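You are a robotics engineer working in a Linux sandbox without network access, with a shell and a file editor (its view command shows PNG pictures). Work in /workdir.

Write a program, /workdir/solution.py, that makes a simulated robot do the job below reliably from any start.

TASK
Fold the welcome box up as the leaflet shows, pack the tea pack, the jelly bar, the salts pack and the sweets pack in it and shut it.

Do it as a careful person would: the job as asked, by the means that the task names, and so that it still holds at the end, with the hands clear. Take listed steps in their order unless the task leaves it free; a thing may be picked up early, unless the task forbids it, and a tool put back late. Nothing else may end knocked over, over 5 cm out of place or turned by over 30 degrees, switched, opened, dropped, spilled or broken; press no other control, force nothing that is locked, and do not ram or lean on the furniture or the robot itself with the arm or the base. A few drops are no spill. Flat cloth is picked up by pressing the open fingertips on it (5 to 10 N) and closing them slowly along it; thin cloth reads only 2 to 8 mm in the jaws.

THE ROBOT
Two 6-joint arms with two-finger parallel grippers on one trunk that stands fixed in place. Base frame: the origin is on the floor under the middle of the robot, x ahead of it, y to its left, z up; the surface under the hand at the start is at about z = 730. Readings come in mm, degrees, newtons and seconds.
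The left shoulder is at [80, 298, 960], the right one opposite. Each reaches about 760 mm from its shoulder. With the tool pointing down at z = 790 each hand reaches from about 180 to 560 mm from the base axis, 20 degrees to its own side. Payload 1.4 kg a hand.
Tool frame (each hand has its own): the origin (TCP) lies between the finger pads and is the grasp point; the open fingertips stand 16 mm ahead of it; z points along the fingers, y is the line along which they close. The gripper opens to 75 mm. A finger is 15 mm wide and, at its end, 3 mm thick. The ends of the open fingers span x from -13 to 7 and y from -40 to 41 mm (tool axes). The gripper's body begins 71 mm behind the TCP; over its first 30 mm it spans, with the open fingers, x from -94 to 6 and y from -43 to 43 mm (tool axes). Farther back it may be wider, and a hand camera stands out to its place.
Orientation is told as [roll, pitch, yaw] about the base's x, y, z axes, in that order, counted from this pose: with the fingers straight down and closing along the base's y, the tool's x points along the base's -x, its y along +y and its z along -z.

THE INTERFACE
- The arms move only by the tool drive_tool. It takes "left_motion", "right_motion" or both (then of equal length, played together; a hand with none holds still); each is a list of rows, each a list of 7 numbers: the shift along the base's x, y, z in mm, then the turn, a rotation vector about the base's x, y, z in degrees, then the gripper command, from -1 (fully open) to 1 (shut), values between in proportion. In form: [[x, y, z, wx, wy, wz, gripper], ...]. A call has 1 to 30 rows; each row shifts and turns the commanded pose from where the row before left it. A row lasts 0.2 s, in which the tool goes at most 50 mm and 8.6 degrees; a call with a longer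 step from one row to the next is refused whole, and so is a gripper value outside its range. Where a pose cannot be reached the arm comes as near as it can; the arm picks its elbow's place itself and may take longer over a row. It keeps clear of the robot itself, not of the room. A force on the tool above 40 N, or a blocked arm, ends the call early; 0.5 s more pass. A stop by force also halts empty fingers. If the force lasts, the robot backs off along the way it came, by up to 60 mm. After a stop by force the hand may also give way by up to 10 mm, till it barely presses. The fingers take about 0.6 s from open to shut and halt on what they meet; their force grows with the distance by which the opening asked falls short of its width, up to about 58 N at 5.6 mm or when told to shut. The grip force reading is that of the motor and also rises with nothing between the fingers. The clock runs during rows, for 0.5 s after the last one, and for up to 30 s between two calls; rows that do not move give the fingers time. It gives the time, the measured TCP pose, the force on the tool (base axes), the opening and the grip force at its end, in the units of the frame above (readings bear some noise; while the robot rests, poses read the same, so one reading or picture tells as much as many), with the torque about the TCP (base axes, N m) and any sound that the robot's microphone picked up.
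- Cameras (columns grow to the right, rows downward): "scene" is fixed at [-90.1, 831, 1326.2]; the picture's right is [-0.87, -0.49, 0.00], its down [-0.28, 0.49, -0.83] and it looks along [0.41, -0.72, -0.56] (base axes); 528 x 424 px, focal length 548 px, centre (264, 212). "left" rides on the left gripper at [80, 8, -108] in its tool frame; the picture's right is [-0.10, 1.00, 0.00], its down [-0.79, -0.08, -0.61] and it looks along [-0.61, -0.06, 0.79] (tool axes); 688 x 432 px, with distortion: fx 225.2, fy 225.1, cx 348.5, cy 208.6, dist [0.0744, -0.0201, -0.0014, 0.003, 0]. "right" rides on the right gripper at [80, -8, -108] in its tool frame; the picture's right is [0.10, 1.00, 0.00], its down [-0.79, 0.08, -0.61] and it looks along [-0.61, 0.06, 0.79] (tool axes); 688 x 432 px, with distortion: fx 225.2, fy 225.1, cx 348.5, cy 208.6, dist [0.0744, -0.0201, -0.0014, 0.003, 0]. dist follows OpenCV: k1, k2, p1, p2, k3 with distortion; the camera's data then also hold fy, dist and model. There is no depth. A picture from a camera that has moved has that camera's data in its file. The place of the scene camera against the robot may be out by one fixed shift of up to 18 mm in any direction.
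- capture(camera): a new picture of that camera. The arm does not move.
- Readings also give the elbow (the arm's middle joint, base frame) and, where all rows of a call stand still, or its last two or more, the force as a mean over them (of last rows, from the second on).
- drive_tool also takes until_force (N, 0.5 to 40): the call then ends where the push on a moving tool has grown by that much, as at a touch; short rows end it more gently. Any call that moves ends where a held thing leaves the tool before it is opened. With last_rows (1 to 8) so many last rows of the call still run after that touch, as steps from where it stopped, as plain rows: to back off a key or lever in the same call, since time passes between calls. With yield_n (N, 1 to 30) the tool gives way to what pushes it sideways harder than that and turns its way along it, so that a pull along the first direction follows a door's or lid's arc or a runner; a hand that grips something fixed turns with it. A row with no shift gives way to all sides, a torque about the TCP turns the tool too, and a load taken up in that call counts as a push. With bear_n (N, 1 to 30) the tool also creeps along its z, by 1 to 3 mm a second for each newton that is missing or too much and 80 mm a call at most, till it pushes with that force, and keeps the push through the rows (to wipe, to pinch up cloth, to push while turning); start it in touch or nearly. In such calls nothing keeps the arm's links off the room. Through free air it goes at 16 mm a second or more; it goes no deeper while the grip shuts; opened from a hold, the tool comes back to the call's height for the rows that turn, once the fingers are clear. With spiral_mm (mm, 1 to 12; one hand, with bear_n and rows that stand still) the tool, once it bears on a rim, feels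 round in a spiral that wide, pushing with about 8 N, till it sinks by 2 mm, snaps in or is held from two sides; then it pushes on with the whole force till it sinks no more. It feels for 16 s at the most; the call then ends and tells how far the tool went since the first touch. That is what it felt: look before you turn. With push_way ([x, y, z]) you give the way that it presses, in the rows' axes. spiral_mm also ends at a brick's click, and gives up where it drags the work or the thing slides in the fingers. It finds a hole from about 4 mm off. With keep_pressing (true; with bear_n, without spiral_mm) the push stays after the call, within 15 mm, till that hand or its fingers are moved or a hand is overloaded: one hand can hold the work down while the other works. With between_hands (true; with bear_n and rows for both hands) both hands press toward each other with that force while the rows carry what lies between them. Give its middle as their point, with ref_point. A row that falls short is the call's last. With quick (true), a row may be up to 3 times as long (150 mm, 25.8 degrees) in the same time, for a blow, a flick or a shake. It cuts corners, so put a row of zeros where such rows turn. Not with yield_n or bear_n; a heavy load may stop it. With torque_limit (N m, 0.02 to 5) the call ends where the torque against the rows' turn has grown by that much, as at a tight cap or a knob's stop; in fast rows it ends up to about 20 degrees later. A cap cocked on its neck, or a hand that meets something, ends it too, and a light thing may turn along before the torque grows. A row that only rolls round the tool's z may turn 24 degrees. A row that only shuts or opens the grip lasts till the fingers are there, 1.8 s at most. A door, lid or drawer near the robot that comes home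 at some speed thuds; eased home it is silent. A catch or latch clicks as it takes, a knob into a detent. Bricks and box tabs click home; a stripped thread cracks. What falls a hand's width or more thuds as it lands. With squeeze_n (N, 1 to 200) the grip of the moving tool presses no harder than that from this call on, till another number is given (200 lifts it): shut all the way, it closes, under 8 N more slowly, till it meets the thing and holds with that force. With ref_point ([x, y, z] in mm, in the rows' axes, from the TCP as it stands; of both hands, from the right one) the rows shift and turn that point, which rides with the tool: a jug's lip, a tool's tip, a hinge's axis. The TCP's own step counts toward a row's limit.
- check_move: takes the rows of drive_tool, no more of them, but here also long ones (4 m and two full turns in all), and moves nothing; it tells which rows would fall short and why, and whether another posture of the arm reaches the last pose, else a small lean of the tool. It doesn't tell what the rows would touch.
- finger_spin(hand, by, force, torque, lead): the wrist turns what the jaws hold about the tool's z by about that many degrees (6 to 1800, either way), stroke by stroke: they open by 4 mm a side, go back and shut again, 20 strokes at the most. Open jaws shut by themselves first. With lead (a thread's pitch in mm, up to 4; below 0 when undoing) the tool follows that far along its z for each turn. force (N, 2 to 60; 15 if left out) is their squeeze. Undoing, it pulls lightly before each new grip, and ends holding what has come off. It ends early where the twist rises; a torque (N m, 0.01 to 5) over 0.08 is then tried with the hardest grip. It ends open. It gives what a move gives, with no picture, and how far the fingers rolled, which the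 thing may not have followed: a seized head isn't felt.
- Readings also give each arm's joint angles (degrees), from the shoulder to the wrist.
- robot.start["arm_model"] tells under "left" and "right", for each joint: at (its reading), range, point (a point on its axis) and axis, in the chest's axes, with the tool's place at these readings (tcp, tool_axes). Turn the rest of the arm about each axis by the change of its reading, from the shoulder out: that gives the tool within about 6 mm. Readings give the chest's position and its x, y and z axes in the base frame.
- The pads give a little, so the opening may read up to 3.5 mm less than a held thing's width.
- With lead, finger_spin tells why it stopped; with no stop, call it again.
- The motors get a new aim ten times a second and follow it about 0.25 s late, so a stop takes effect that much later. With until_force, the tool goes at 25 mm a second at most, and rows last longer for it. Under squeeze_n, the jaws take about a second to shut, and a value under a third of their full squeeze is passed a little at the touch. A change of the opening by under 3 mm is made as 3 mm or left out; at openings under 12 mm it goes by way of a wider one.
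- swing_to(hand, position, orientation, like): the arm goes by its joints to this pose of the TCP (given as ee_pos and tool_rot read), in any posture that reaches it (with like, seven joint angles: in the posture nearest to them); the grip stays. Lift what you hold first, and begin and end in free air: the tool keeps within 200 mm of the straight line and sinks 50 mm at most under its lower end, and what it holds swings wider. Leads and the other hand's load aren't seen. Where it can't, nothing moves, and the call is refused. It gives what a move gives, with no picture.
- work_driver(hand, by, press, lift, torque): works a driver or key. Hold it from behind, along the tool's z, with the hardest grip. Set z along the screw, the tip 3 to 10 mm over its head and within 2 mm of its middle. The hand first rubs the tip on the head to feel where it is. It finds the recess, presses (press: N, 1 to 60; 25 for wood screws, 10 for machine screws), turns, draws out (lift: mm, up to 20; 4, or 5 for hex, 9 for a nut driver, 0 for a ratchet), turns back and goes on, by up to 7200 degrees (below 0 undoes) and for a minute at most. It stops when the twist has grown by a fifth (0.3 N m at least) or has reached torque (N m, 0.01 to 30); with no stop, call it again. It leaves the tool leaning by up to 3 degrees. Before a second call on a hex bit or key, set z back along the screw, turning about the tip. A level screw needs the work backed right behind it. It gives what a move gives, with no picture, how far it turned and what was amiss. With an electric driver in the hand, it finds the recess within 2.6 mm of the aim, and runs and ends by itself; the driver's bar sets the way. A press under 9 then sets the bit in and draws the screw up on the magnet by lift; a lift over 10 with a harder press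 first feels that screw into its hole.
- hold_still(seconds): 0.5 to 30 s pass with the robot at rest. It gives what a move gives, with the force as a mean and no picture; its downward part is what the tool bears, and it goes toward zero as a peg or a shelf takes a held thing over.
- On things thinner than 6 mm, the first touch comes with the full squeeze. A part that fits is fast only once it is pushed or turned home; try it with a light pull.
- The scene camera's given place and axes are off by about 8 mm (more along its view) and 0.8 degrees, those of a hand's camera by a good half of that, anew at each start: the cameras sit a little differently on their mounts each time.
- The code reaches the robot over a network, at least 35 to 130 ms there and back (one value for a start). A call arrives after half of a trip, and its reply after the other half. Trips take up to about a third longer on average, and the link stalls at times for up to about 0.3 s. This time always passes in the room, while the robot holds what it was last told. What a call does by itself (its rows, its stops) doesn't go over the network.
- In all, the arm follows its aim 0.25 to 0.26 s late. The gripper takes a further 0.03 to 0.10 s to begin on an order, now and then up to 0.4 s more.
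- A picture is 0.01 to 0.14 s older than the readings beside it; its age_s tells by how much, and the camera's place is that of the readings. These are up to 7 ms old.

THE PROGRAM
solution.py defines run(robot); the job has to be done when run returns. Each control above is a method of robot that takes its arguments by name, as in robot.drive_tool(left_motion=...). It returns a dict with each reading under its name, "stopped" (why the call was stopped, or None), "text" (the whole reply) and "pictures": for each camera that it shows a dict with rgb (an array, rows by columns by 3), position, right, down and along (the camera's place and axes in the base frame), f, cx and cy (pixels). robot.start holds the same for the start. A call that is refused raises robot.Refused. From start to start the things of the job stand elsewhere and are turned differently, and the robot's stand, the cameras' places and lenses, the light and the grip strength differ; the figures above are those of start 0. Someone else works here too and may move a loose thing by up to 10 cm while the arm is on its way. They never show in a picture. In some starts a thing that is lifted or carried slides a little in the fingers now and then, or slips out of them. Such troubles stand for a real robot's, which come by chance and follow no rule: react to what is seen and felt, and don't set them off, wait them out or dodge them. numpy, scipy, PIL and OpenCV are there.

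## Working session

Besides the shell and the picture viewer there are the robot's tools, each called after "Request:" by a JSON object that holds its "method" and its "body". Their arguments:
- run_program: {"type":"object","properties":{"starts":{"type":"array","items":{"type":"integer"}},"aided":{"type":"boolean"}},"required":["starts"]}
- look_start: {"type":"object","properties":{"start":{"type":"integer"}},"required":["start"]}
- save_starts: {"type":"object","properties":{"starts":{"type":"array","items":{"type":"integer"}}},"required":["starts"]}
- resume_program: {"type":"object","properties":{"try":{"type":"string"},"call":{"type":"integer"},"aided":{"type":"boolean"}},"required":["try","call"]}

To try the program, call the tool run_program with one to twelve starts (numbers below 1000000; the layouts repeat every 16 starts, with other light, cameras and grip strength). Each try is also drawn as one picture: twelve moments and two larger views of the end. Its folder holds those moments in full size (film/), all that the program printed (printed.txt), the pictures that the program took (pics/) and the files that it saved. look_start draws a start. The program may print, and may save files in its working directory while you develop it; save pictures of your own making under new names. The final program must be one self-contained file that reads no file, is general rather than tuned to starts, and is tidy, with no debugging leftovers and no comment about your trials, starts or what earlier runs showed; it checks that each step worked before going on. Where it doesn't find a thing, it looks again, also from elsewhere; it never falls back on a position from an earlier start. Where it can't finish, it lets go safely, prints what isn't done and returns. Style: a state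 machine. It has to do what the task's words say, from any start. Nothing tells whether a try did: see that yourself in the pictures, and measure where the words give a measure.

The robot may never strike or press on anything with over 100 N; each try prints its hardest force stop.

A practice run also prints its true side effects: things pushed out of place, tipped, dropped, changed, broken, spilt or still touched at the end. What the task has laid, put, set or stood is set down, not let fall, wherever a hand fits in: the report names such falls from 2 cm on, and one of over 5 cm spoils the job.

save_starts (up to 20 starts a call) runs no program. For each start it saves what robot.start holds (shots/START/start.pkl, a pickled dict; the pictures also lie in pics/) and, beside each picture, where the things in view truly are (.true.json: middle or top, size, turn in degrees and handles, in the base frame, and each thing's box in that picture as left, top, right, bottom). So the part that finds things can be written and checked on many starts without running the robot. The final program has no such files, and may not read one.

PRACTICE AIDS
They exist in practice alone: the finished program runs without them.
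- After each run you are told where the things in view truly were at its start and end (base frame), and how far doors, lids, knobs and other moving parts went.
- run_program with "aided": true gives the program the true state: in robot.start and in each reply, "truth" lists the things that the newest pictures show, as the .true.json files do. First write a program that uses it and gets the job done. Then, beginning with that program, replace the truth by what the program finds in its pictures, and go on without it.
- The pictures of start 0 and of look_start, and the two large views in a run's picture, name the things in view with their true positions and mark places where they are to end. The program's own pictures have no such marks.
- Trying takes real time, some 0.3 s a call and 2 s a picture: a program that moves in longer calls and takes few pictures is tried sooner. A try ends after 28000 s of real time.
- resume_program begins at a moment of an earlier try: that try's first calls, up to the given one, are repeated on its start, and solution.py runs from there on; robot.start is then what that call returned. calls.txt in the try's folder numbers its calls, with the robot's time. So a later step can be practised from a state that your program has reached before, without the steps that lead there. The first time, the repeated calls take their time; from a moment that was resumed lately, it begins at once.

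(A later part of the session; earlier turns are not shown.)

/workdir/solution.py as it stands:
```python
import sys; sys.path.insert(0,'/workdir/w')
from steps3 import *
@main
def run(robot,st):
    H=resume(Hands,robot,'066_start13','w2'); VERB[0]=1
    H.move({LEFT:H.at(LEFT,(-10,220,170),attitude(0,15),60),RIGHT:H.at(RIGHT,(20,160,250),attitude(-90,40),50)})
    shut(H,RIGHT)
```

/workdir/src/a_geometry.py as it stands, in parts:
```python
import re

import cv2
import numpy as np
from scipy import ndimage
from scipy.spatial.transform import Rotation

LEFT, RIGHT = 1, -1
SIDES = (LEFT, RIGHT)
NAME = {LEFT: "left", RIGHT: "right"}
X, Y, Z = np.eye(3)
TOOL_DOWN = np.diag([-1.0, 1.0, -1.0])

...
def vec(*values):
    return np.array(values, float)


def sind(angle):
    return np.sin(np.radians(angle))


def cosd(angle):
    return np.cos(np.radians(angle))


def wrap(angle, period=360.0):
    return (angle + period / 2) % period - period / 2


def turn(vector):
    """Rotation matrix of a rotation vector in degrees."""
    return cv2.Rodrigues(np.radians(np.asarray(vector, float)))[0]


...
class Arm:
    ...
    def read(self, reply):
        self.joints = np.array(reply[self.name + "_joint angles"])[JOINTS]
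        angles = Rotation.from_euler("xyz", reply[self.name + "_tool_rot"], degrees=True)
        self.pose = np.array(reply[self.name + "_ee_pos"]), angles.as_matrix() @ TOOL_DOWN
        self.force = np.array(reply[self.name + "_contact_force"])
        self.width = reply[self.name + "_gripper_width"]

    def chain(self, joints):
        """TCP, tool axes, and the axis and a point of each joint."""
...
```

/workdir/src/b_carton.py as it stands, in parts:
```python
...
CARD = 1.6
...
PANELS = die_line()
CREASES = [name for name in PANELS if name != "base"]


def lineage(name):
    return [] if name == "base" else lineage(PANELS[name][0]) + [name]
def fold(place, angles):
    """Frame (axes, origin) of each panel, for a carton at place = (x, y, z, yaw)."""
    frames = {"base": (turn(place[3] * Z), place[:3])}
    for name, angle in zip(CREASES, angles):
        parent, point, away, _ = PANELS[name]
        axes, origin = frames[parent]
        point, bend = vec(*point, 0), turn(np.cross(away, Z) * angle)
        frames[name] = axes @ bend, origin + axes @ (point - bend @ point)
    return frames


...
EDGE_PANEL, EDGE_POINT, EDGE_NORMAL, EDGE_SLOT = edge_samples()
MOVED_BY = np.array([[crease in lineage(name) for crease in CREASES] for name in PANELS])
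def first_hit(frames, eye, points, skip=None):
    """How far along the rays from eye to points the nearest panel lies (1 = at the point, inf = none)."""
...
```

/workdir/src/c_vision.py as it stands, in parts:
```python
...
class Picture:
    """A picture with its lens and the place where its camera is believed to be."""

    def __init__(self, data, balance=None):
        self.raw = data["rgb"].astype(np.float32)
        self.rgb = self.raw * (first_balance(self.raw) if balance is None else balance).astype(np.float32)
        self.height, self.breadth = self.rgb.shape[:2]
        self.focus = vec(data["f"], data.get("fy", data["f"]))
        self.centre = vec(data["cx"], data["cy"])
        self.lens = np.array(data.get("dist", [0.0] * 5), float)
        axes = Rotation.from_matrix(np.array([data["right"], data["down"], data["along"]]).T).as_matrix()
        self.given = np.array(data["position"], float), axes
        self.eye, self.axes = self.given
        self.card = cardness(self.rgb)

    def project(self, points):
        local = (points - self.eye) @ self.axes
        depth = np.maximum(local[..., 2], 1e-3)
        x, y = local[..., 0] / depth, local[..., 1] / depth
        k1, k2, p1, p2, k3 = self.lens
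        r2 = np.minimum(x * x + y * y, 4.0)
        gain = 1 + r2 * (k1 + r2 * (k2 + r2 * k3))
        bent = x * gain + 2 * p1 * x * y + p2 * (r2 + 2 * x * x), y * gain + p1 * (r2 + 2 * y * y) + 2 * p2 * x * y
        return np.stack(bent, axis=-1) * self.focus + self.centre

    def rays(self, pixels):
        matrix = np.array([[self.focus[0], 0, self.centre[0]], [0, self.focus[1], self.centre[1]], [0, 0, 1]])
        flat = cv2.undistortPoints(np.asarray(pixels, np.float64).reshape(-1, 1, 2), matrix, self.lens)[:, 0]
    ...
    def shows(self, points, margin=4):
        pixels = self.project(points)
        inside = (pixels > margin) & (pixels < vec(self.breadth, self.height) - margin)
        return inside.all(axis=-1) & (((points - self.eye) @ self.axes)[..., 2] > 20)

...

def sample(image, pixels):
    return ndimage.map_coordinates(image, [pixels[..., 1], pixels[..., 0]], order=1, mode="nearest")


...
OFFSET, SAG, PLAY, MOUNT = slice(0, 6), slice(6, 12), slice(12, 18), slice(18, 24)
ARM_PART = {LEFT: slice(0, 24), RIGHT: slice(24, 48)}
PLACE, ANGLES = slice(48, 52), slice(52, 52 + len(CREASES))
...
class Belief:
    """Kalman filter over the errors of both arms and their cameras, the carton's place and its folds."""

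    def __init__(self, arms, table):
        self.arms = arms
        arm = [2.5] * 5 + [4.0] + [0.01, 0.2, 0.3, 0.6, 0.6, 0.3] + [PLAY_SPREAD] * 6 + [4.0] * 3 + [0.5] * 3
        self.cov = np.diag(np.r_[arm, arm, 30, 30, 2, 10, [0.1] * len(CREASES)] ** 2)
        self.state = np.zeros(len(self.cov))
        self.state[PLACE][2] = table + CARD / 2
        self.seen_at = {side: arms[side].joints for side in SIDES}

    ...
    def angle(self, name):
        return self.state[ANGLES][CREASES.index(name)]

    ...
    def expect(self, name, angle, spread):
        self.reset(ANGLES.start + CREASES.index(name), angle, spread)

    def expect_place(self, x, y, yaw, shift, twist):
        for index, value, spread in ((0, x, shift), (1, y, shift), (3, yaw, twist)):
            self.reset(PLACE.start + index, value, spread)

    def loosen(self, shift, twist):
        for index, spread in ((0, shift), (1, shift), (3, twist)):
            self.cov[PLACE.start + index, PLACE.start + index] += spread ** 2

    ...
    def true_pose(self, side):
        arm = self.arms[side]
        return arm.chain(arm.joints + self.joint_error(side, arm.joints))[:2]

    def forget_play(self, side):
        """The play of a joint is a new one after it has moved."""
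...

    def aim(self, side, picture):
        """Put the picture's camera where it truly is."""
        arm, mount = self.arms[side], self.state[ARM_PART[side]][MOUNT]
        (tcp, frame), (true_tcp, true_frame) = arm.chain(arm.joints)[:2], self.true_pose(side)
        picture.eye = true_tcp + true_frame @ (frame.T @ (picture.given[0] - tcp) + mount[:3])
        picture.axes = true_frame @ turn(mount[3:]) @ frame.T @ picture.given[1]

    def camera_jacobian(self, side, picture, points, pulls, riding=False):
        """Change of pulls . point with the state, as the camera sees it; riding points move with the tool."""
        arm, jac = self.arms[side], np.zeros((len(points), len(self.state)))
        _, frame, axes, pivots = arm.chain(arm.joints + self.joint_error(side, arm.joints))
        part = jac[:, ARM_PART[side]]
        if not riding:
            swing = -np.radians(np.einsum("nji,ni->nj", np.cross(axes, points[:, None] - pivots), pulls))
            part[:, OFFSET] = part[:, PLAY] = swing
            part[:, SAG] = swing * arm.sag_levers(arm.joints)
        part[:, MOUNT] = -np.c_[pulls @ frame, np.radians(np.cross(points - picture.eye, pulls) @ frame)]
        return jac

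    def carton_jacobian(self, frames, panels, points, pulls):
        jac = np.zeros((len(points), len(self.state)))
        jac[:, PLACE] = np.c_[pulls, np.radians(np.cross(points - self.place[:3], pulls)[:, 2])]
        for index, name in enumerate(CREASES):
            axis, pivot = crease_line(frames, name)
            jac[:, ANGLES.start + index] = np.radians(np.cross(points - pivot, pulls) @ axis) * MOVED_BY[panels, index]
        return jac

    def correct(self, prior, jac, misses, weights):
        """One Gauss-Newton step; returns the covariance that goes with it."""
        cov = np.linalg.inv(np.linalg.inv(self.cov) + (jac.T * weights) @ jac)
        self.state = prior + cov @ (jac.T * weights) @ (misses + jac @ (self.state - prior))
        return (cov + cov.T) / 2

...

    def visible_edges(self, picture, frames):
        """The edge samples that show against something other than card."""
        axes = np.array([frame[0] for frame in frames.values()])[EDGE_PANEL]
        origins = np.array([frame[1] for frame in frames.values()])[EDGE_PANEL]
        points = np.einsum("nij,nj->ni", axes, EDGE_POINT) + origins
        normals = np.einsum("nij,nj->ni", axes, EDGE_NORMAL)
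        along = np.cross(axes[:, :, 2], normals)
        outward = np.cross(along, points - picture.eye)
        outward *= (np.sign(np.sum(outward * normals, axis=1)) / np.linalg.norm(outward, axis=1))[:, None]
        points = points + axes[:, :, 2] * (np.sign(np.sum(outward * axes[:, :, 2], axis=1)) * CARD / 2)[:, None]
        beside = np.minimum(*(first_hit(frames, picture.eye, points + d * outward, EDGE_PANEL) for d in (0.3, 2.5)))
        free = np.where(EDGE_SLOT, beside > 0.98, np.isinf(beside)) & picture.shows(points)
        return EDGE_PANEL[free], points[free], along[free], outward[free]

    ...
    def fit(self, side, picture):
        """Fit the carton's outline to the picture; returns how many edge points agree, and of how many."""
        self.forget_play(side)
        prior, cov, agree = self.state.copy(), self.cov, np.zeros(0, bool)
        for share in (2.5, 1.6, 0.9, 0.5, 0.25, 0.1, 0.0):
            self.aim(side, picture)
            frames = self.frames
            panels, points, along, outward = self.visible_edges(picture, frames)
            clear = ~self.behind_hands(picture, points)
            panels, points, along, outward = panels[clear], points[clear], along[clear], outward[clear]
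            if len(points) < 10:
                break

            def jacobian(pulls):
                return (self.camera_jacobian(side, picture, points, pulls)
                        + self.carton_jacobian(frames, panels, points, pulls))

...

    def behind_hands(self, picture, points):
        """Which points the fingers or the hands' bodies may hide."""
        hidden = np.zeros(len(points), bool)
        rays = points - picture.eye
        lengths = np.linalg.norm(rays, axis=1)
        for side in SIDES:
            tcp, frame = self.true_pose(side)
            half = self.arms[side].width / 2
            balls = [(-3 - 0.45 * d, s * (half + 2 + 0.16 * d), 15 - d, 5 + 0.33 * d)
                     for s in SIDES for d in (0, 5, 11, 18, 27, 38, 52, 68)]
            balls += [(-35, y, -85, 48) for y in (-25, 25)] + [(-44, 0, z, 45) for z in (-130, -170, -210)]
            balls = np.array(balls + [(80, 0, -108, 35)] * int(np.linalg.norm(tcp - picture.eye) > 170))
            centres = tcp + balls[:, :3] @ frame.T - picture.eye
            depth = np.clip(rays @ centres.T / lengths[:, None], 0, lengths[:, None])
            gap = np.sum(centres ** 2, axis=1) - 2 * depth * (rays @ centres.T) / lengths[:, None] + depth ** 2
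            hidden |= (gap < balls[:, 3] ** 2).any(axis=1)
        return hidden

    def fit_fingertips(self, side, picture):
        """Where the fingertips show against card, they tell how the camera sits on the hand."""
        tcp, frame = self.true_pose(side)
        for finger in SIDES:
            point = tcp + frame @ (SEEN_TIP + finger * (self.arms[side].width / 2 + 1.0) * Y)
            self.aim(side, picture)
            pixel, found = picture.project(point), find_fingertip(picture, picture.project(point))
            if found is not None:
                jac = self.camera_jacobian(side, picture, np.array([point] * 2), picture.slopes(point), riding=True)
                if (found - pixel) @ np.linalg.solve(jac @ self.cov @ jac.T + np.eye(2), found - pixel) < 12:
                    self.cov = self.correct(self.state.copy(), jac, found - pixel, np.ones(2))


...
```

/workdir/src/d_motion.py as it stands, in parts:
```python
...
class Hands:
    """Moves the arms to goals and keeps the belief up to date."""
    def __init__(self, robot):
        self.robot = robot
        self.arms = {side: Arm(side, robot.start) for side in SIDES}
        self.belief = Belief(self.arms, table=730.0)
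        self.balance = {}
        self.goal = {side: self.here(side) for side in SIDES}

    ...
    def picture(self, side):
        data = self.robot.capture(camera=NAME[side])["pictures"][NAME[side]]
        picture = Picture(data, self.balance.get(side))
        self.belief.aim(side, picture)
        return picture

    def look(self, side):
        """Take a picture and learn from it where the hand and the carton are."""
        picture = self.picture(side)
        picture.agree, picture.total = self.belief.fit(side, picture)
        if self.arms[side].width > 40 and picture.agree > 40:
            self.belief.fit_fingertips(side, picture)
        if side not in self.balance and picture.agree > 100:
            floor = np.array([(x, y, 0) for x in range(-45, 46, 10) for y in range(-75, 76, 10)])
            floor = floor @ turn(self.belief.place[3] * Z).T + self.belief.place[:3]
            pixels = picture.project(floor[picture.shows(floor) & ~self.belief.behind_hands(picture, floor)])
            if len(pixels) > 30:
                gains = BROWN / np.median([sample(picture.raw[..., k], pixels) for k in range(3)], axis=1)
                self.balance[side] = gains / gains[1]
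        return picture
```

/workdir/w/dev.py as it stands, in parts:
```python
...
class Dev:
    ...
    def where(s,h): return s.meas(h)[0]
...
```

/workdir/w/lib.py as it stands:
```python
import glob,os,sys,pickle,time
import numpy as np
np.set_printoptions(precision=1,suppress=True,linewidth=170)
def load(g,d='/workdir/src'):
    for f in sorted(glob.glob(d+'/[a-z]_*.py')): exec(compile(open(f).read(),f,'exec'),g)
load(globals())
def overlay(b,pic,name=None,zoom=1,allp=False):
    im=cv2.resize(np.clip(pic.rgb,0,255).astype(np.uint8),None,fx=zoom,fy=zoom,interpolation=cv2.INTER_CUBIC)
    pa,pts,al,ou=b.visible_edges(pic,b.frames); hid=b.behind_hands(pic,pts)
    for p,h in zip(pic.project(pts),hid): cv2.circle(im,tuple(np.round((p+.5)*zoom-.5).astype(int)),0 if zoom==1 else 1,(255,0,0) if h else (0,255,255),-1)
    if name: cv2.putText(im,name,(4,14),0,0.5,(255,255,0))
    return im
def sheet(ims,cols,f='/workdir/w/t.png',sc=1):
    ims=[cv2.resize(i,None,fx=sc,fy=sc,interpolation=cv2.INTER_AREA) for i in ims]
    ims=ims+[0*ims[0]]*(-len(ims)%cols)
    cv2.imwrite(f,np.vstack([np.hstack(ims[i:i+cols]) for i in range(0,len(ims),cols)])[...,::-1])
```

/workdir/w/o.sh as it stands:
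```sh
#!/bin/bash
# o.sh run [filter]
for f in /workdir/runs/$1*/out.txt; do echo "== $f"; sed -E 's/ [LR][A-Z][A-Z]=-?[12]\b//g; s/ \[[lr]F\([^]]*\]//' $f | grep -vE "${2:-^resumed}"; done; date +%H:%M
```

View /workdir/w/t.png

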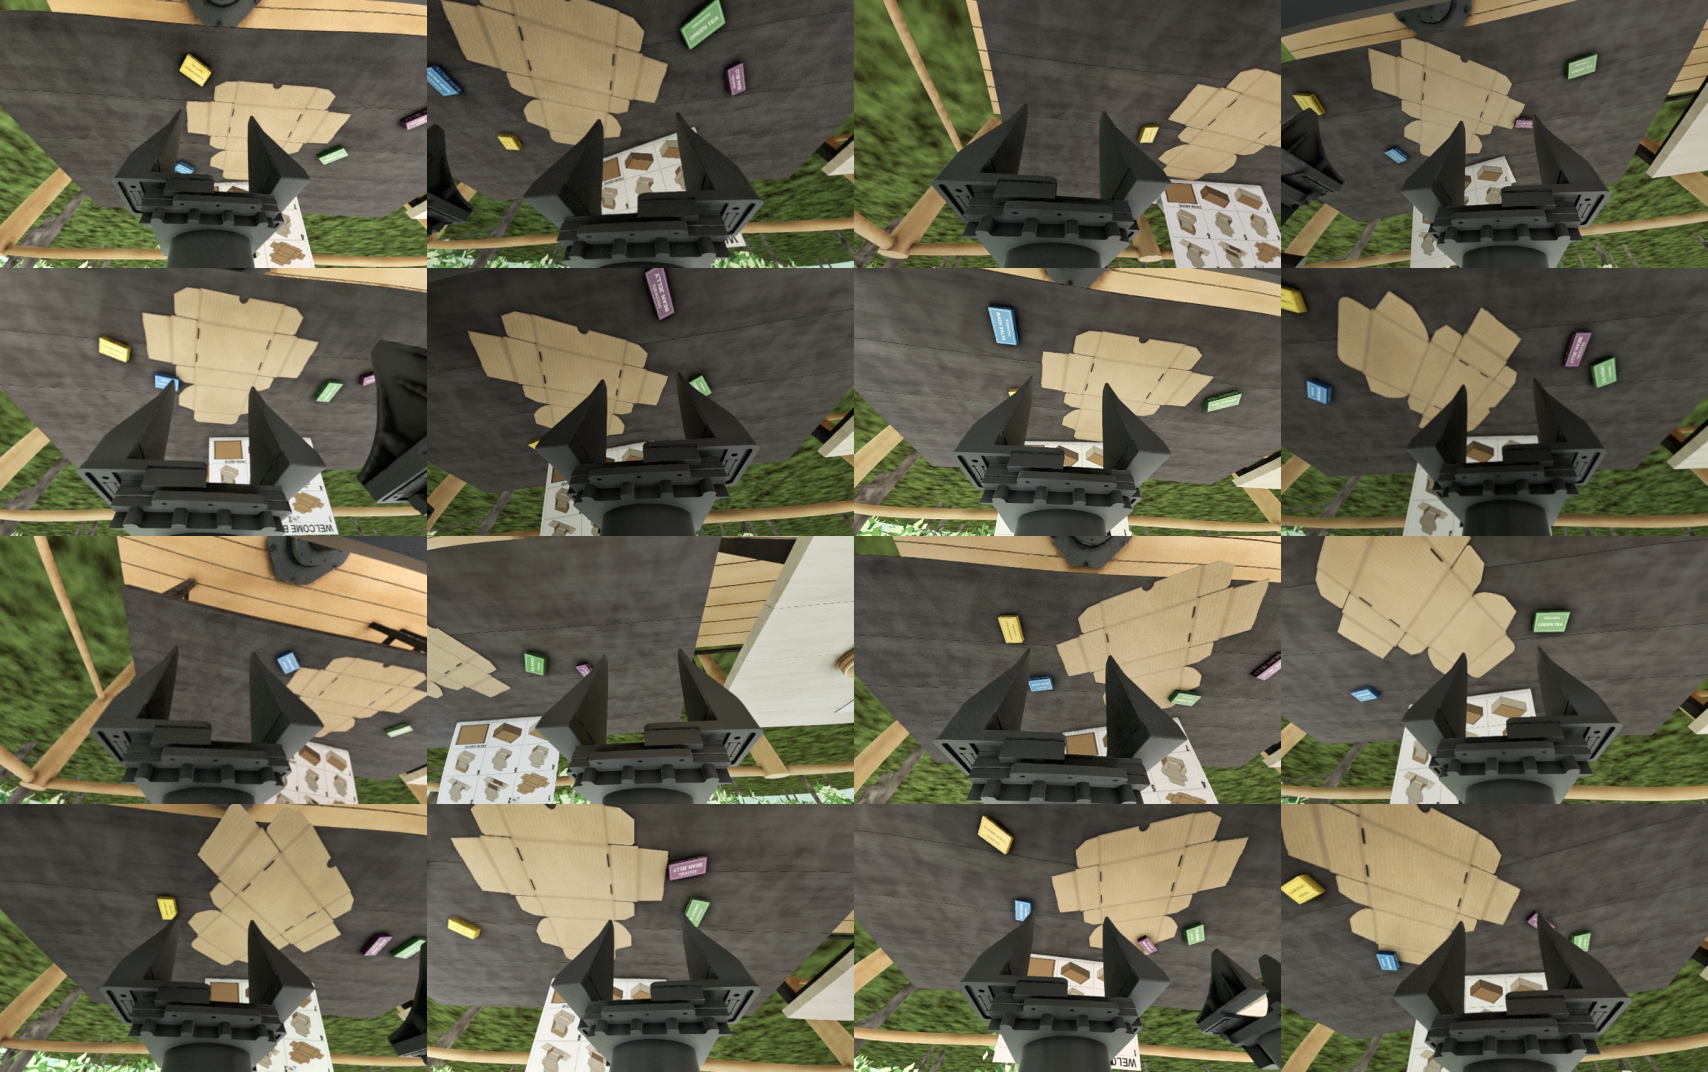

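```bash
cd /workdir; for r in 04 05 06; do for f in runs/${r}*/out.txt; do echo -n "$(basename $(dirname $f) | cut -c1-3):"; grep -oE "BW=[0-9]+" $f | cut -d= -f2 | sort -n | tail -1 | tr '\n' '/'; grep -oE "FW=[0-9]+" $f | cut -d= -f2 | sort -n | tail -1 | tr '\n' ' '; done; done; echo; w/o.sh 061 | cut -c1-190 | head -32; grep -h "^w[0-9]" runs/03[0-3]*/out.txt | head -4
```

```text
040:79/92 041:63/73 042:77/89 043:60/92 044:82/75 045:80/90 046:80/90 047:80/90 048:80/91 049:92/69 050:92/69 051:92/78 052:88/69 053:88/87 054:055:89/69 056:88/90 057:88/84 058:71/138 059:90/69 060:88/85 061:062:60/69 063:88/87 064:88/87 065:066:90/067:91/91 068:91/90 069:91/90 
== /workdir/runs/061_start13/out.txt
195 r(-15 86 32) e(1 2 4) F(0 0 3) w6.2 B(376 -2 0)-8 RWT=72 RIW=108 ROW=90 RFE=90 LBE=90 LOW=8 LFE=90 RBE=90
196 r(-15 88 31) e(0 0 3) F(0 1 13) w6.2 B(376 -2 0)-8 RWT=76 RIW=104 ROW=90 RFE=90 LBE=90 LOW=8 LFE=90 RBE=90
197 r(-15 88 18) e(0 0 -4) F(0 1 14) w6.2 B(376 -2 0)-8 RIW=92 ROW=90 RFE=89 RWT=89 LBE=90 LOW=8 LFE=90 RBE=90 heard: click, click heard
198 r(-16 89 5) e(-1 0 -11) F(0 2 14) w6.2 B(376 -2 0)-8 ROW=90 RIW=89 RFE=90 LBE=90 LOW=8 LFE=90 RWT=92 RBE=90
199 r(-16 88 3) e(-1 0 -7) F(0 1 19) w6.2 B(376 -2 0)-8 ROW=90 RIW=89 RFE=90 LBE=90 LOW=8 LFE=90 RWT=92 RBE=90
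lbow: [184.9, 198.1, 1183.1]
right_ee_pos: [346.3, -93.8, 745.1]
right_tool_rot: [-0.4, -22.8, -6.8]
right_contact_force: [0.0, 0.7, 18.7]
right_wrist_torque: [-0.01, -0.11, -0.06]
right_gripper_width: 6.2
right_grasp_force: 12.4
right_joint angles: [38.7, 31.8, 0.0, 123.6, 8.4, 106.4, 43.2]
right_elbow: [184.0, -199.9, 1184.1]
right joints allow a turn about the tool's z of: [70.0, -170.0]
chest position: [-0.3, -0.1, 959.8]
chest axes: [[1.0, 0.0, 0.0004], [0.0, 1.0, 0.0], [-0.0004, 0.0, 1.0]]
200 r(-13 86 6) e(2 2 -4) F(1 1 -1) w6.2 B(377 -2 0)-8 ROW=90 RIW=89 RFE=90 LBE=90 LOW=8 LFE=90 RWT=92 RBE=90
201 r(-16 91 7) e(-1 -2 -3) F(0 -1 -1) w43.7 B(377 -2 0)-8 RFE=90 ROW=90 RIW=89 LBE=90 LOW=8 LFE=90 RWT=90 RBE=90
B(377 -2 0)-8 RFE=90 ROW=90 RIW=89 LBE=90 LOW=8 LFE=90 RWT=90 RBE=90
203 r(-16 90 96) e(-1 -2 -4) F(-1 0 -1) w43.7 B(377 -2 0)-8 LBE=90 LOW=8 LFE=90 RWT=90 RIW=89 ROW=90 RFE=90 RLW=-18
204  look r 144/218 d (-3 -1 0) P (375 -4 731 -7) FW~85 BW~90 LFE~90 LBE~90 LOW~8 RFE~90 RBE~82 RLW~-18 ROW~90 RWT~91 RIW~89 | B(377 -2 0)-8 LBE=90 LOW=8 LFE=90 RWT=90 RIW=89 ROW=90 RFE=90 R
B(377 -2 0)-8 LBE=90 LOW=8 LFE=90 RWT=90 RIW=89 ROW=90 RFE=90 RLW=-18
MARK l call 205 t 369.2
206 l(-2 94 108) e(1 3 -2) F(1 -1 -1) w29.5 B(376 7 0)-8 RWT=90 RLW=-18 ROW=90 RIW=89 RFE=90 RBE=90 LFE=81 LBE=81
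208  look l 113/202 d (1 -8 -1) P (375 -4 731 -7) FW~86 BW~90 LFE~81 LBE~81 LOW~10 RFE~90 RBE~90 RLW~-18 ROW~89 RWT~90 RIW~89 | B(376 7 0)-8 RWT=90 RLW=-18 ROW=90 RIW=89 RFE=90 RBE=90 LFE=81
209  look r 179/222 d (0 -8 -1) P (375 -4 731 -7) FW~86 BW~90 LFE~81 LBE~82 LOW~10 RFE~90 RBE~90 RLW~-18 ROW~90 RWT~90 RIW~89 | B(376 7 0)-8 RWT=90 RLW=-18 ROW=90 RIW=89 RFE=90 RBE=90 LFE=81
MARK free call 209 t 382.5
15:39
w104 every row is in reach
w0 every row is in reach
w0 every row is in reach
w0 every row is in reach
```

```bash
cd /workdir; cp -r src src_old; python - <<'E'
import re
s=open('src/c_vision.py').read()
a=s.index('    def visible_edges'); b=s.index('    def behind_hands')
new='''    def visible_edges(self, picture, frames, crease=None):
        """The edge samples (of what a crease moves) that show: panel, point, two directions, whether card lies behind."""
        chosen = np.s_[:] if crease is None else MOVED_BY[EDGE_PANEL, CREASES.index(crease)]
        panels, slot = EDGE_PANEL[chosen], EDGE_SLOT[chosen]
        axes = np.array([frame[0] for frame in frames.values()])[panels]
        origins = np.array([frame[1] for frame in frames.values()])[panels]
        points = np.einsum("nij,nj->ni", axes, EDGE_POINT[chosen]) + origins
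        normals = np.einsum("nij,nj->ni", axes, EDGE_NORMAL[chosen])
        along = np.cross(axes[:, :, 2], normals)
        outward = np.cross(along, points - picture.eye)
        outward *= (np.sign(np.sum(outward * normals, axis=1)) / np.linalg.norm(outward, axis=1))[:, None]
        points = points + axes[:, :, 2] * (np.sign(np.sum(outward * axes[:, :, 2], axis=1)) * CARD / 2)[:, None]
        beside = np.minimum(*(first_hit(frames, picture.eye, points + d * outward, panels) for d in (0.3, 2.5)))
        gap = (beside - 1) * np.linalg.norm(points - picture.eye, axis=1)
        free = (gap > np.where(slot, -4, 10)) & picture.shows(points)
        free[free] = ~self.behind_hands(picture, points[free])
        return panels[free], points[free], along[free], outward[free], (np.isfinite(gap) & ~slot)[free]

    def fit(self, picture):
        """Fit the carton's edges to the picture; returns how many points of its outline agree, and of how many."""
        self.forget_play(picture.side)
        prior, cov, agree = self.state.copy(), self.cov, np.zeros(0, bool)
        for share in (2.5, 1.6, 0.9, 0.5, 0.25, 0.1, 0.0):
            self.aim(picture)
            frames = self.frames
            panels, points, along, outward, inner = self.visible_edges(picture, frames)
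            if len(points) < 10:
                break
            across, pulls = picture.across(points, along, outward)
            jac = self.camera_jacobian(picture, points, pulls) + self.carton_jacobian(frames, panels, points, pulls)
            reach = np.clip(share * np.sqrt(np.sum(jac @ self.cov * jac, axis=1)), 2.5, 40)
            misses, found = picture.find_edges(points, across, reach, inner)
            found &= ~inner | (reach < 9)
            start = self.state.copy()
            for _ in range(4):
                left = misses - jac @ (self.state - start)
                weights = found / (1 + (left / (reach / 4)) ** 2) / np.where(inner, 2.5, 1.5) ** 2
                cov = self.correct(prior, jac, left, weights)
            agree = (found & (np.abs(left) < 1.5))[~inner]
        self.cov = cov
        self.aim(picture)
        return int(agree.sum()), len(agree)

    def support(self, pictures, crease, angle):
        """How many more of the edges that a crease moves are found than missed, with the crease at this angle."""
        angles, score = self.state[ANGLES].copy(), 0.0
        angles[CREASES.index(crease)] = angle
        frames = fold(self.place, angles)
        for picture in pictures:
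            _, points, along, outward, inner = self.visible_edges(picture, frames, crease)
            if len(points):
                across = picture.across(points, along, outward)[0]
                found = picture.find_edges(points, across, np.full(len(points), 2.0), inner)[1]
                score += np.sum(found - np.where(inner, 0.4, 0.6))
        return score

    def search(self, pictures, creases=(), places=None):
        """Match the carton's silhouette, from each of these places and over the whole swing of these creases."""
        sketches = [Sketch(picture, self.behind_hands) for picture in pictures]
        indices, expected = [4 + CREASES.index(crease) for crease in creases], self.state[PLACE.start:].copy()

        def score(guess):
            frames = fold(guess[:4], guess[4:]).values()
            corners = np.vstack([outline @ axes.T + origin for outline, (axes, origin) in zip(OUTLINES, frames)])
            return sum(sketch.score(corners) for sketch in sketches) - 0.3 * np.abs(guess - expected)[4:].sum()

        def climb(guess, steps, movable):
            best = score(guess)
            for step in steps:
                for _ in range(6):
                    moves = [sign * step / (1 if index < 2 else 2) * np.eye(len(guess))[index]
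                             for index in movable for sign in SIDES]
                    before = best
                    for move in moves:
                        trial = score(guess + move)
                        if trial > best:
                            best, guess = trial, guess + move
                    if best == before:
                        break
            return guess

        guesses = [np.r_[x, y, expected[2], yaw, expected[4:]] for x, y, yaw in places or []]
        guess = max([climb(guess, (32, 16), (0, 1, 3)) for guess in guesses] + [expected], key=score)
        for _ in range(2):
            guess = climb(guess, (12, 6, 3), [0, 1, 3])
            for index in indices:
                swings = [np.r_[guess[:index], angle, guess[index + 1:]] for angle in range(0, 130, 8)]
                guess = max(swings + [guess], key=score)
        guess = climb(guess, (8, 4, 2), [0, 1, 3] + indices)
        self.expect_place(*guess[[0, 1, 3]], 6, 2.5)
        for crease, index in zip(creases, indices):
            self.expect(crease, guess[index], 7)

    def review(self, pictures, creases=(), places=None):
        """Find the carton and these folds anew; returns the share of its outline that agrees."""
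        self.search(pictures, creases, places)
        state, cov = self.state.copy(), self.cov.copy()
        for picture in pictures:
            self.fit(picture)
        for crease in creases:
            angles = [self.angle(crease), *np.arange(-9.0, 125, 3)]
            scores = [self.support(pictures, crease, angle) for angle in angles]
            if max(scores) > scores[0] + 5:
                self.expect(crease, angles[np.argmax(scores)], 3)
        self.state[:PLACE.start], self.cov = state[:PLACE.start], cov
        agree, total = np.sum([self.fit(picture) for picture in pictures], axis=0)
        return agree / max(total, 60)

'''
s=s[:a]+new+s[b:]
s=s.replace('''def sample(image''','''    def across(self, points, along, outward):
        """The direction across each edge in the picture, and the pixels that a mm along x, y and z goes that way."""
        slopes = self.slopes(points)
        tangent = np.einsum("nij,nj->ni", slopes, along)
        across = np.c_[-tangent[:, 1], tangent[:, 0]] / np.linalg.norm(tangent, axis=1)[:, None]
        pulls = np.einsum("ni,nij->nj", across, slopes)
        sense = np.sign(np.sum(pulls * outward, axis=1))[:, None]
        return across * sense, pulls * sense

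    def find_edges(self, points, across, reach, inner):
        """Search across each edge for where the card ends or, at an inner edge, where its shade changes."""
        reach = reach[:, None]
        steps = np.arange(-np.ceil(reach.max()) - 3, np.ceil(reach.max()) + 3.01, 0.5)
        spots = self.project(points)[:, None] + across[:, None] * steps[:, None]
        red, card, steps = sample(self.rgb[..., 0], spots), sample(self.card, spots) > 0.5, steps[6:-6]
        drop = np.abs(red[:, 4:-8] - red[:, 8:-4]) * card[:, :-12] * (card[:, 12:] == inner[:, None])
        drop *= np.abs(steps) <= reach
        best = np.argmax(drop * np.exp(-(steps / reach) ** 2), axis=1)
        peak = drop[np.arange(len(best)), best]
        near = np.maximum(drop - 0.6 * peak[:, None], 0) * (np.abs(steps - steps[best][:, None]) < 2.1)
        return (near @ steps) / (near.sum(axis=1) + 1e-9), peak > 10

    def on_level(self, pixels, height):
        """Where the rays of these pixels come down to that height."""
        rays = self.rays(pixels)
        return self.eye + rays * ((height - self.eye[2]) / np.minimum(rays[:, 2], -1e-3))[:, None]


class Sketch:
    """A small, undistorted copy of a picture: 1 where it shows card, -1 where not, 0 where the hands are in the way."""

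    FOCUS, CENTRE = 70.0, vec(105, 66)

    def __init__(self, picture, behind_hands):
        self.eye, self.axes = picture.eye, picture.axes
        grid = np.stack(np.meshgrid(*(np.arange(2 * half) for half in self.CENTRE)), axis=-1)
        points = self.eye + 400 * np.c_[(grid.reshape(-1, 2) - self.CENTRE) / self.FOCUS, np.ones(grid.size // 2)] @ self.axes.T
        votes = (2 * sample(picture.card, picture.project(points)) - 1) * picture.shows(points)
        self.votes = (votes * ~behind_hands(picture, points)).reshape(grid.shape[:2])

    def score(self, corners):
        local = (corners - self.eye) @ self.axes
        pixels = np.round(8 * (self.CENTRE + self.FOCUS * local[:, :2] / np.maximum(local[:, 2:], 10))).astype(np.int32)
        mask = np.zeros(self.votes.shape, np.uint8)
        for first, last in OUTLINE_SPANS:
            cv2.fillConvexPoly(mask, pixels[first:last], 1, shift=3)
        return self.votes[mask > 0].sum()


def sample(image''').replace('axis=-1)\n\n\n    def across','axis=-1)\n\n    def across')
s=s.replace('def __init__(self, data, balance=None):\n','def __init__(self, data, arm, balance=None):\n        self.side, self.joints, self.opening = arm.side, arm.joints, arm.width\n')
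s=s.replace('''    def aim(self, side, picture):
        """Put the picture's camera where it truly is."""
        arm, mount = self.arms[side], self.state[ARM_PART[side]][MOUNT]
        (tcp, frame), (true_tcp, true_frame) = arm.chain(arm.joints)[:2], self.true_pose(side)
''','''    def aim(self, picture):
        """Put the picture's camera where it truly is."""
        side, mount = picture.side, self.state[ARM_PART[picture.side]][MOUNT]
        (tcp, frame), (true_tcp, true_frame) = self.arms[side].chain(picture.joints)[:2], self.true_pose(side)
''')
s=s.replace('''def camera_jacobian(self, side, picture, points, pulls, riding=False):''','''def camera_jacobian(self, picture, points, pulls, riding=False):''').replace('''        arm, jac = self.arms[side], np.zeros((len(points), len(self.state)))
''','''        side, arm, jac = picture.side, self.arms[picture.side], np.zeros((len(points), len(self.state)))
''')
s=s.replace('def __init__(self, data, arm, balance=None):\n        self.side, self.joints, self.opening = arm.side, arm.joints, arm.width\n','def __init__(self, data, side, balance=None):\n        self.side = side\n').replace('chain(picture.joints)','chain(self.arms[side].joints)')
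s=s.replace('''def fit_fingertips(self, side, picture):''','''def fit_fingertips(self, picture):''').replace('''        tcp, frame = self.true_pose(side)
        for finger in SIDES:''','''        side, (tcp, frame) = picture.side, self.true_pose(picture.side)
        for finger in SIDES:''').replace('self.aim(side, picture)','self.aim(picture)').replace('self.camera_jacobian(side, picture,','self.camera_jacobian(picture,')
open('src/c_vision.py','w').write(s)
s=open('src/b_carton.py').read()
s=s.replace('''CREASES = [name for name in PANELS if name != "base"]
''','''CREASES = [name for name in PANELS if name != "base"]
OUTLINES = [np.array([(*corner, 0) for corner in panel[3]], float) for panel in PANELS.values()]
OUTLINE_SPANS = list(pairwise(np.cumsum([0] + [len(outline) for outline in OUTLINES])))
''')
s=s.replace('''        point, bend = vec(*point, 0), turn(np.cross(away, Z) * angle)''','''        point, bend = vec(*point, 0), turn(vec(away[1], -away[0], 0) * angle)''')
open('src/b_carton.py','w').write(s)
s=open('src/a_geometry.py').read()
s=s.replace('import re\n','import re\nfrom itertools import pairwise, product\n').replace('from scipy import ndimage\n','from scipy import ndimage\nfrom scipy.optimize import least_squares\nfrom scipy.spatial.distance import cdist\n').replace('TOOL_DOWN =','TABLE = 730.0\nTOOL_DOWN =',1)
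open('src/a_geometry.py','w').write(s)
E
cat > src/e_things.py <<'E'


# ----------------------------------------------------------------------------- the packs and the leaflet

PACK_HEIGHT = 17.0
COMPASS = np.array([(cosd(angle), sind(angle)) for angle in range(0, 360, 15)])


class Pack:
    """A pack: its look, where it was last seen (x, y, yaw), and how and where it goes into the carton."""

    def __init__(self, name, size, hues, saturation, side, lengthwise, berth, offset, pitch, lean):
        self.name, self.size, self.hues, self.saturation = name, vec(*size), hues, saturation
        self.side, self.lengthwise, self.berth = side, lengthwise, berth
        self.offset, self.pitch, self.lean = offset, pitch, lean
        self.place, self.doubt = None, np.inf

    def corners(self, place, heights=(0,)):
        return np.array([turn(place[2] * Z) @ vec(*(self.size / 2 * signs), TABLE + z) + vec(*place[:2], 0)
                         for z in heights for signs in product(SIDES, SIDES)])

    def distance(self, points):
        """Level distance of the nearest of these points from the pack."""
        local = (np.array(points)[:, :2] - self.place[:2]) @ turn(self.place[2] * Z)[:2, :2]
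        return np.linalg.norm(np.maximum(np.abs(local) - self.size / 2, 0), axis=1).min()

    def blobs(self, picture):
        hue, saturation, value = np.moveaxis(cv2.cvtColor(picture.rgb / 255, cv2.COLOR_RGB2HSV), -1, 0)
        mask = (hue > self.hues[0]) & (hue < self.hues[1]) & (saturation > self.saturation) & (value > 0.22)
        mask = cv2.morphologyEx(mask.astype(np.uint8), cv2.MORPH_OPEN, np.ones((2, 2)), anchor=(0, 0))
        labels, count = ndimage.label(cv2.morphologyEx(mask, cv2.MORPH_CLOSE, np.ones((5, 5))))
        areas = np.bincount(labels.ravel())
        return [np.argwhere(labels == label)[:, ::-1] - 1.0 for label in range(1, count + 1) if 70 < areas[label] < 30000]

    def find(self, picture):
        """Fit the pack's shape to the patches of its colour; returns its place and the doubt about it in mm."""
        best = None, np.inf
        for pixels in self.blobs(picture):
            middle = picture.on_level(pixels.mean(axis=0), TABLE + PACK_HEIGHT)[0]
            if not (130 < middle[0] < 760 and abs(middle[1]) < 660):
                continue
            extent, scale = (pixels @ COMPASS.T).max(axis=0) + 0.5, np.linalg.norm(picture.slopes(middle)[:, :2], -2)
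            for heights, yaw in product(((PACK_HEIGHT,), (0, PACK_HEIGHT)), (0, 60, 120)):
                fit = least_squares(lambda place: (picture.project(self.corners(place, heights)) @ COMPASS.T).max(axis=0) - extent,
                                    vec(*middle[:2], yaw), diff_step=1e-4, max_nfev=12)
                doubt = (np.sqrt(np.mean(fit.fun ** 2)) + 0.5) / scale
                if doubt < min(best[1], 9):
                    best = fit.x, doubt
        return best

    def spot(self, pictures):
        """Look for the pack anew in these pictures; False if none shows it."""
        place, doubt = min((self.find(picture) for picture in pictures), key=lambda found: found[1])
        if place is not None:
            self.place, self.doubt = place, doubt
        return place is not None


def all_packs():
    """In the order of packing."""
    return [Pack("jelly bar", (72, 30), (295, 352), 0.2, LEFT, False, (4, 9.5), 0, 30, 0),
            Pack("tea pack", (68, 42), (80, 135), 0.2, LEFT, False, (4, 52), 0, 30, -6),
            Pack("sweets pack", (56, 36), (44, 66), 0.42, RIGHT, True, (-19, 43), 8, 24, -3),
            Pack("salts pack", (62, 40), (188, 225), 0.22, RIGHT, True, (25, 43), -8, 35, -6)]


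def leaflet_points(picture):
    """Points of the table that the white leaflet stands on or hides."""
    top, bottom = picture.rgb.max(axis=-1), picture.rgb.min(axis=-1)
    white = cv2.morphologyEx(((bottom > 115) & (bottom > 0.83 * top)).astype(np.uint8), cv2.MORPH_OPEN, np.ones((3, 3)))
    labels = ndimage.label(white)[0]
    large = white * (np.bincount(labels.ravel())[labels] > 250)
    pixels = np.argwhere(large[::2, ::2])[:, ::-1] * 2
    points = picture.on_level(np.vstack([pixels, (0, 0)]), TABLE)[:-1, :2]
    return np.unique(np.round(points[(points[:, 0] > 450) & (points[:, 0] < 850) & (np.abs(points[:, 1]) < 520)] / 8) * 8, axis=0)


def blank_places(pictures):
    """Places from which to search for the flat blank."""
    points = np.vstack([picture.on_level(np.argwhere(picture.card[::4, ::4] > 0.5)[:, ::-1] * 4, TABLE) for picture in pictures])
    points = points[(points[:, 0] > 250) & (points[:, 0] < 650) & (np.abs(points[:, 1]) < 400)]
    middle = np.median(points, axis=0) if len(points) else vec(400, 0, TABLE)
    return [(*(middle - 40 * turn(yaw * Z)[:, 0])[:2], yaw) for yaw in range(-180, 180, 30)]
E
python - <<'E'
s=open('/workdir/src/d_motion.py').read()
s=s.replace('Belief(self.arms, table=730.0)','Belief(self.arms)').replace('Picture(data, self.balance.get(side))','Picture(data, side, self.balance.get(side))').replace('self.belief.aim(side, picture)','self.belief.aim(picture)').replace('self.belief.fit(side, picture)','self.belief.fit(picture)').replace('fit_fingertips(side, picture)','fit_fingertips(picture)')
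open('/workdir/src/d_motion.py','w').write(s)
s=open('/workdir/src/c_vision.py').read()
s=s.replace('def __init__(self, arms, table):','def __init__(self, arms):').replace('= table + CARD','= TABLE + CARD')
open('/workdir/src/c_vision.py','w').write(s)
s=open('/workdir/w/lib.py').read()
s=s.replace("pa,pts,al,ou=b.visible_edges(pic,b.frames); hid=b.behind_hands(pic,pts)","pa,pts,al,ou,hid=b.visible_edges(pic,b.frames)")
open('/workdir/w/lib.py','w').write(s)
E
cat > w/v4.py <<'E'
from lib import *
import json
class R: pass
ims=[]
for k in map(int,sys.argv[1:]):
    r=R(); r.start=pickle.load(open(f'/workdir/shots/{k}/start.pkl','rb')); H=Hands(r); b=H.belief; t0=time.time()
    P=[Picture(r.start['pictures'][NAME[s]],s) for s in SIDES]
    for p in P: b.aim(p)
    T={t['name']:t for c in('left','right','scene') for t in (lambda T:T if isinstance(T,list) else T['things'])(json.load(open(f'/workdir/shots/{k}/pics/000_{c}.true.json')))}
    b.search(P,(),blank_places(P)); t=T['welcome box']; e=lambda: np.r_[b.place[:2]-t['centre'][:2],wrap(b.place[3]-t['yaw']-90)].round()
    e0=e(); b.loosen(15,4); ag=[b.fit(p) for p in P]; msg=f'{k} {e0} {e()} {ag} {time.time()-t0:.1f}s'
    for pk in all_packs():
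        if pk.spot(P) and pk.name in T: t2=T[pk.name]; msg+=f" {pk.name[:3]}{np.r_[pk.place[:2]-t2['centre'][:2],wrap(pk.place[2]-t2['yaw'],180)].round().astype(int)}/{pk.doubt:.1f}"
        else: msg+=' '+pk.name[:3]+'-'
    L=np.vstack([leaflet_points(p) for p in P]); n=L[np.abs(L[:,1])<300]
    print(msg,'x0',round((n[:,0]-np.sqrt(300**2-n[:,1]**2)).min()) if len(n) else None,f'{time.time()-t0:.0f}s')
E
python w/v4.py $(seq 16 31)
```

```text
16 [-3.  6.  2.] [3. 8. 2.] [(251, 380), (234, 337)] 0.5s jel- tea[-19   8   8]/4.8 swe[12 10  2]/3.3 sal[ 7 15  2]/6.2 x0 424 1s
17 [-13.   2.   2.] [ 1. -9. -2.] [(225, 354), (218, 337)] 0.4s jel[10 -9 -1]/2.9 tea[13 -5 -3]/2.0 swe[-3 -4 -5]/4.5 sal[-14 -13  -5]/1.6 x0 355 1s
18 [ -1. -21.   0.] [ 7. -8. -2.] [(258, 378), (226, 339)] 0.4s jel[ 16 -17  -7]/4.6 tea[22 -6 -9]/4.4 swe[-14  -9 -14]/4.5 sal[-22  -8  -4]/6.0 x0 395 1s
19 [22. -7. -3.] [ 4. -6. -1.] [(269, 389), (248, 387)] 0.4s jel- tea[  0 -12   2]/2.8 swe[-7 -5 -1]/1.6 sal[14 -2 -8]/5.6 x0 382 1s
20 [  2. -16.   1.] [11. -5. -1.] [(269, 397), (267, 388)] 0.4s jel- tea[  8 -17  -5]/2.5 swe[-1  0 -4]/5.2 sal[ 7 -9 -2]/2.8 x0 420 1s
21 [-0. -2.  0.] [-0. -1.  1.] [(250, 368), (269, 395)] 0.4s jel[-3 -5  7]/5.9 tea[-12 -20   6]/7.0 swe[0 0 0]/3.6 sal[ 9  0 27]/5.1 x0 387 1s
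22 [-4. -9. -2.] [ 2. -3. -1.] [(262, 391), (261, 384)] 0.4s jel- tea[  7 -13  -4]/2.8 swe[-35   3  -8]/4.3 sal[-3 -1 -1]/2.2 x0 367 1s
23 [-2. -4. -2.] [ 3. 11.  3.] [(269, 390), (280, 348)] 0.4s jel[-5 -4  4]/2.5 tea[-4 -6 -2]/3.2 swe- sal[15 10  2]/2.3 x0 396 1s
24 [-216.  -46.   -3.] [-222.  -78.   -0.] [(77, 269), (54, 258)] 0.4s jel[-43 -28  12]/8.9 tea- swe- sal[-41  87 -84]/8.8 x0 237 1s
25 [-10.  12.   1.] [-7. -6. -3.] [(105, 147), (224, 340)] 0.4s jel- tea[ 6 -7 -1]/3.9 swe- sal- x0 461 1s
26 [ 67.  15. 132.] [ 40.   4. 134.] [(36, 332), (42, 351)] 0.4s jel[-54 -15  10]/6.7 tea[-46   6   9]/4.3 swe[2 3 3]/2.2 sal[ 1 11  4]/3.5 x0 396 1s
27 [ 5. -0.  1.] [1. 6. 3.] [(213, 316), (258, 389)] 0.4s jel- tea[-15   5   4]/2.0 swe- sal[-16  29   6]/5.7 x0 350 1s
28 [-13.  -7.   0.] [ 1. -5.  1.] [(222, 380), (246, 413)] 0.4s jel- tea[ -9 -21   3]/4.0 swe[-11  -5  -6]/2.6 sal[-12 -12  -5]/4.9 x0 438 1s
29 [-11.   7.  -7.] [ 1. -1. -0.] [(233, 360), (283, 412)] 0.4s jel[ 3 -2 -7]/2.2 tea[ -9 -21  -6]/4.5 swe[-62  16 -33]/6.0 sal[-5  3 -2]/2.7 x0 421 1s
30 [10.  1. -2.] [ 2.  2. -1.] [(200, 313), (258, 400)] 0.4s jel[ 2  2 -2]/3.1 tea[4 3 0]/1.5 swe- sal[-5 19  8]/4.9 x0 324 1s
31 [-11. -23.   0.] [ 4. -5.  3.] [(184, 302), (231, 426)] 0.4s jel- tea[-34 -19  -1]/7.2 swe[10 -5  2]/1.9 sal[9 0 3]/3.5 x0 353 1s
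```

```bash
cd /workdir; sed -n '4,20p' runs/043_start13/solution.py | cut -c1-220; python - <<'E'
s=open('/workdir/src/c_vision.py').read()
s=s.replace('''        return self.votes[mask > 0].sum()
''','''        around = cv2.dilate(mask, np.ones((7, 7))) > mask
        return self.votes[mask > 0].sum() - 2 * np.maximum(self.votes[around], 0).sum()
''')
s=s.replace('''            for step in steps:
                for _ in range(6):
                    moves = [sign * step / (1 if index < 2 else 2) * np.eye(len(guess))[index]
                             for index in movable for sign in SIDES]
                    before = best
''','''            for step in steps:
                moves = [sign * step / (1 if index < 2 else 2) * np.eye(len(guess))[index]
                         for index in movable for sign in SIDES]
                for _ in range(6):
                    before = best
''')
open('/workdir/src/c_vision.py','w').write(s)
s=open('/workdir/src/e_things.py').read()
s=s[:s.index('\n\ndef blank_places')]
open('/workdir/src/e_things.py','w').write(s)
E
sed -i 's/blank_places(P)/list(product((340,480),(-100,40,180),range(-180,180,30)))/' w/v4.py; python w/v4.py 8 9 10 24 25 26 12 3 | cut -c1-90
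```

```text
def run(robot,st):
    H=resume(Hands,robot,'033_start13','f2'); VERB[0]=0
    drag(H,360,0,0); print(H.robot.ang()); park(H,RIGHT)
    hold_in(H,LEFT); ear(H,RIGHT,1); ear(H,RIGHT,-1); park(H,RIGHT)
    release(H,LEFT); hold_in(H,RIGHT); tlook(H,LEFT); ear(H,LEFT,1); ear(H,LEFT,-1); mark(H,'e4')
    side_park(H,LEFT); raise_side(H,LEFT); side_park(H,LEFT,130)
    release(H,RIGHT); hold_in(H,LEFT,out=0); raise_side(H,RIGHT); mark(H,'r2'); VERB[0]=1
    g=H.goal[LEFT]; H.move({LEFT:[g.shifted(),g.shifted((0,0,100))]},speed=120)
    brace(H,LEFT); mark(H,'b'); roll_side(H,RIGHT); mark(H,'s2')
8 [ -7.  -2. 176.] [  0.  -4. 177.] [(158, 363), (134, 344)] 1.2s jel[ 12 -11   4]/5.9 tea
9 [  22.  -49. -118.] [  31.  -42. -130.] [(17, 159), (69, 399)] 1.5s jel- tea[-25  -8   7
10 [-50.  86. -79.] [-30.  91. -81.] [(61, 367), (44, 395)] 1.3s jel[-31  27   3]/2.4 tea[
24 [-216. -106.   -7.] [-240. -149.   -0.] [(87, 334), (11, 366)] 1.3s jel[-37  -3   2]/6.
25 [-7. 14.  0.] [-13.  -3.   0.] [(25, 172), (223, 339)] 1.4s jel- tea[-21   3  -5]/3.9 s
26 [ 61.  20. 131.] [ 38.   6. 133.] [(30, 335), (44, 352)] 1.4s jel[-54  -6   9]/5.8 tea[
12 [-8. -1. -3.] [ 0. -2.  1.] [(229, 377), (145, 153)] 1.3s jel[ -5 -14   4]/7.1 tea[  0 
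3 [15. -6. -1.] [-1. -6. -2.] [(263, 388), (256, 408)] 1.4s jel[-2 -4  4]/3.6 tea[-4 -9  3
```

```bash
cd /workdir; cat > w/v5.py <<'E'
from lib import *
ims=[]
for k in (8,9,10,24,26):
    st=pickle.load(open(f'/workdir/shots/{k}/start.pkl','rb'))
    for s in SIDES:
        p=Picture(st['pictures'][NAME[s]],s); ims+=[np.clip(p.rgb,0,255).astype(np.uint8),np.repeat((p.card*255).astype(np.uint8)[...,None],3,2)]
sheet(ims,4,sc=.55)
E
python w/v5.py
```

```text
(no output)
```

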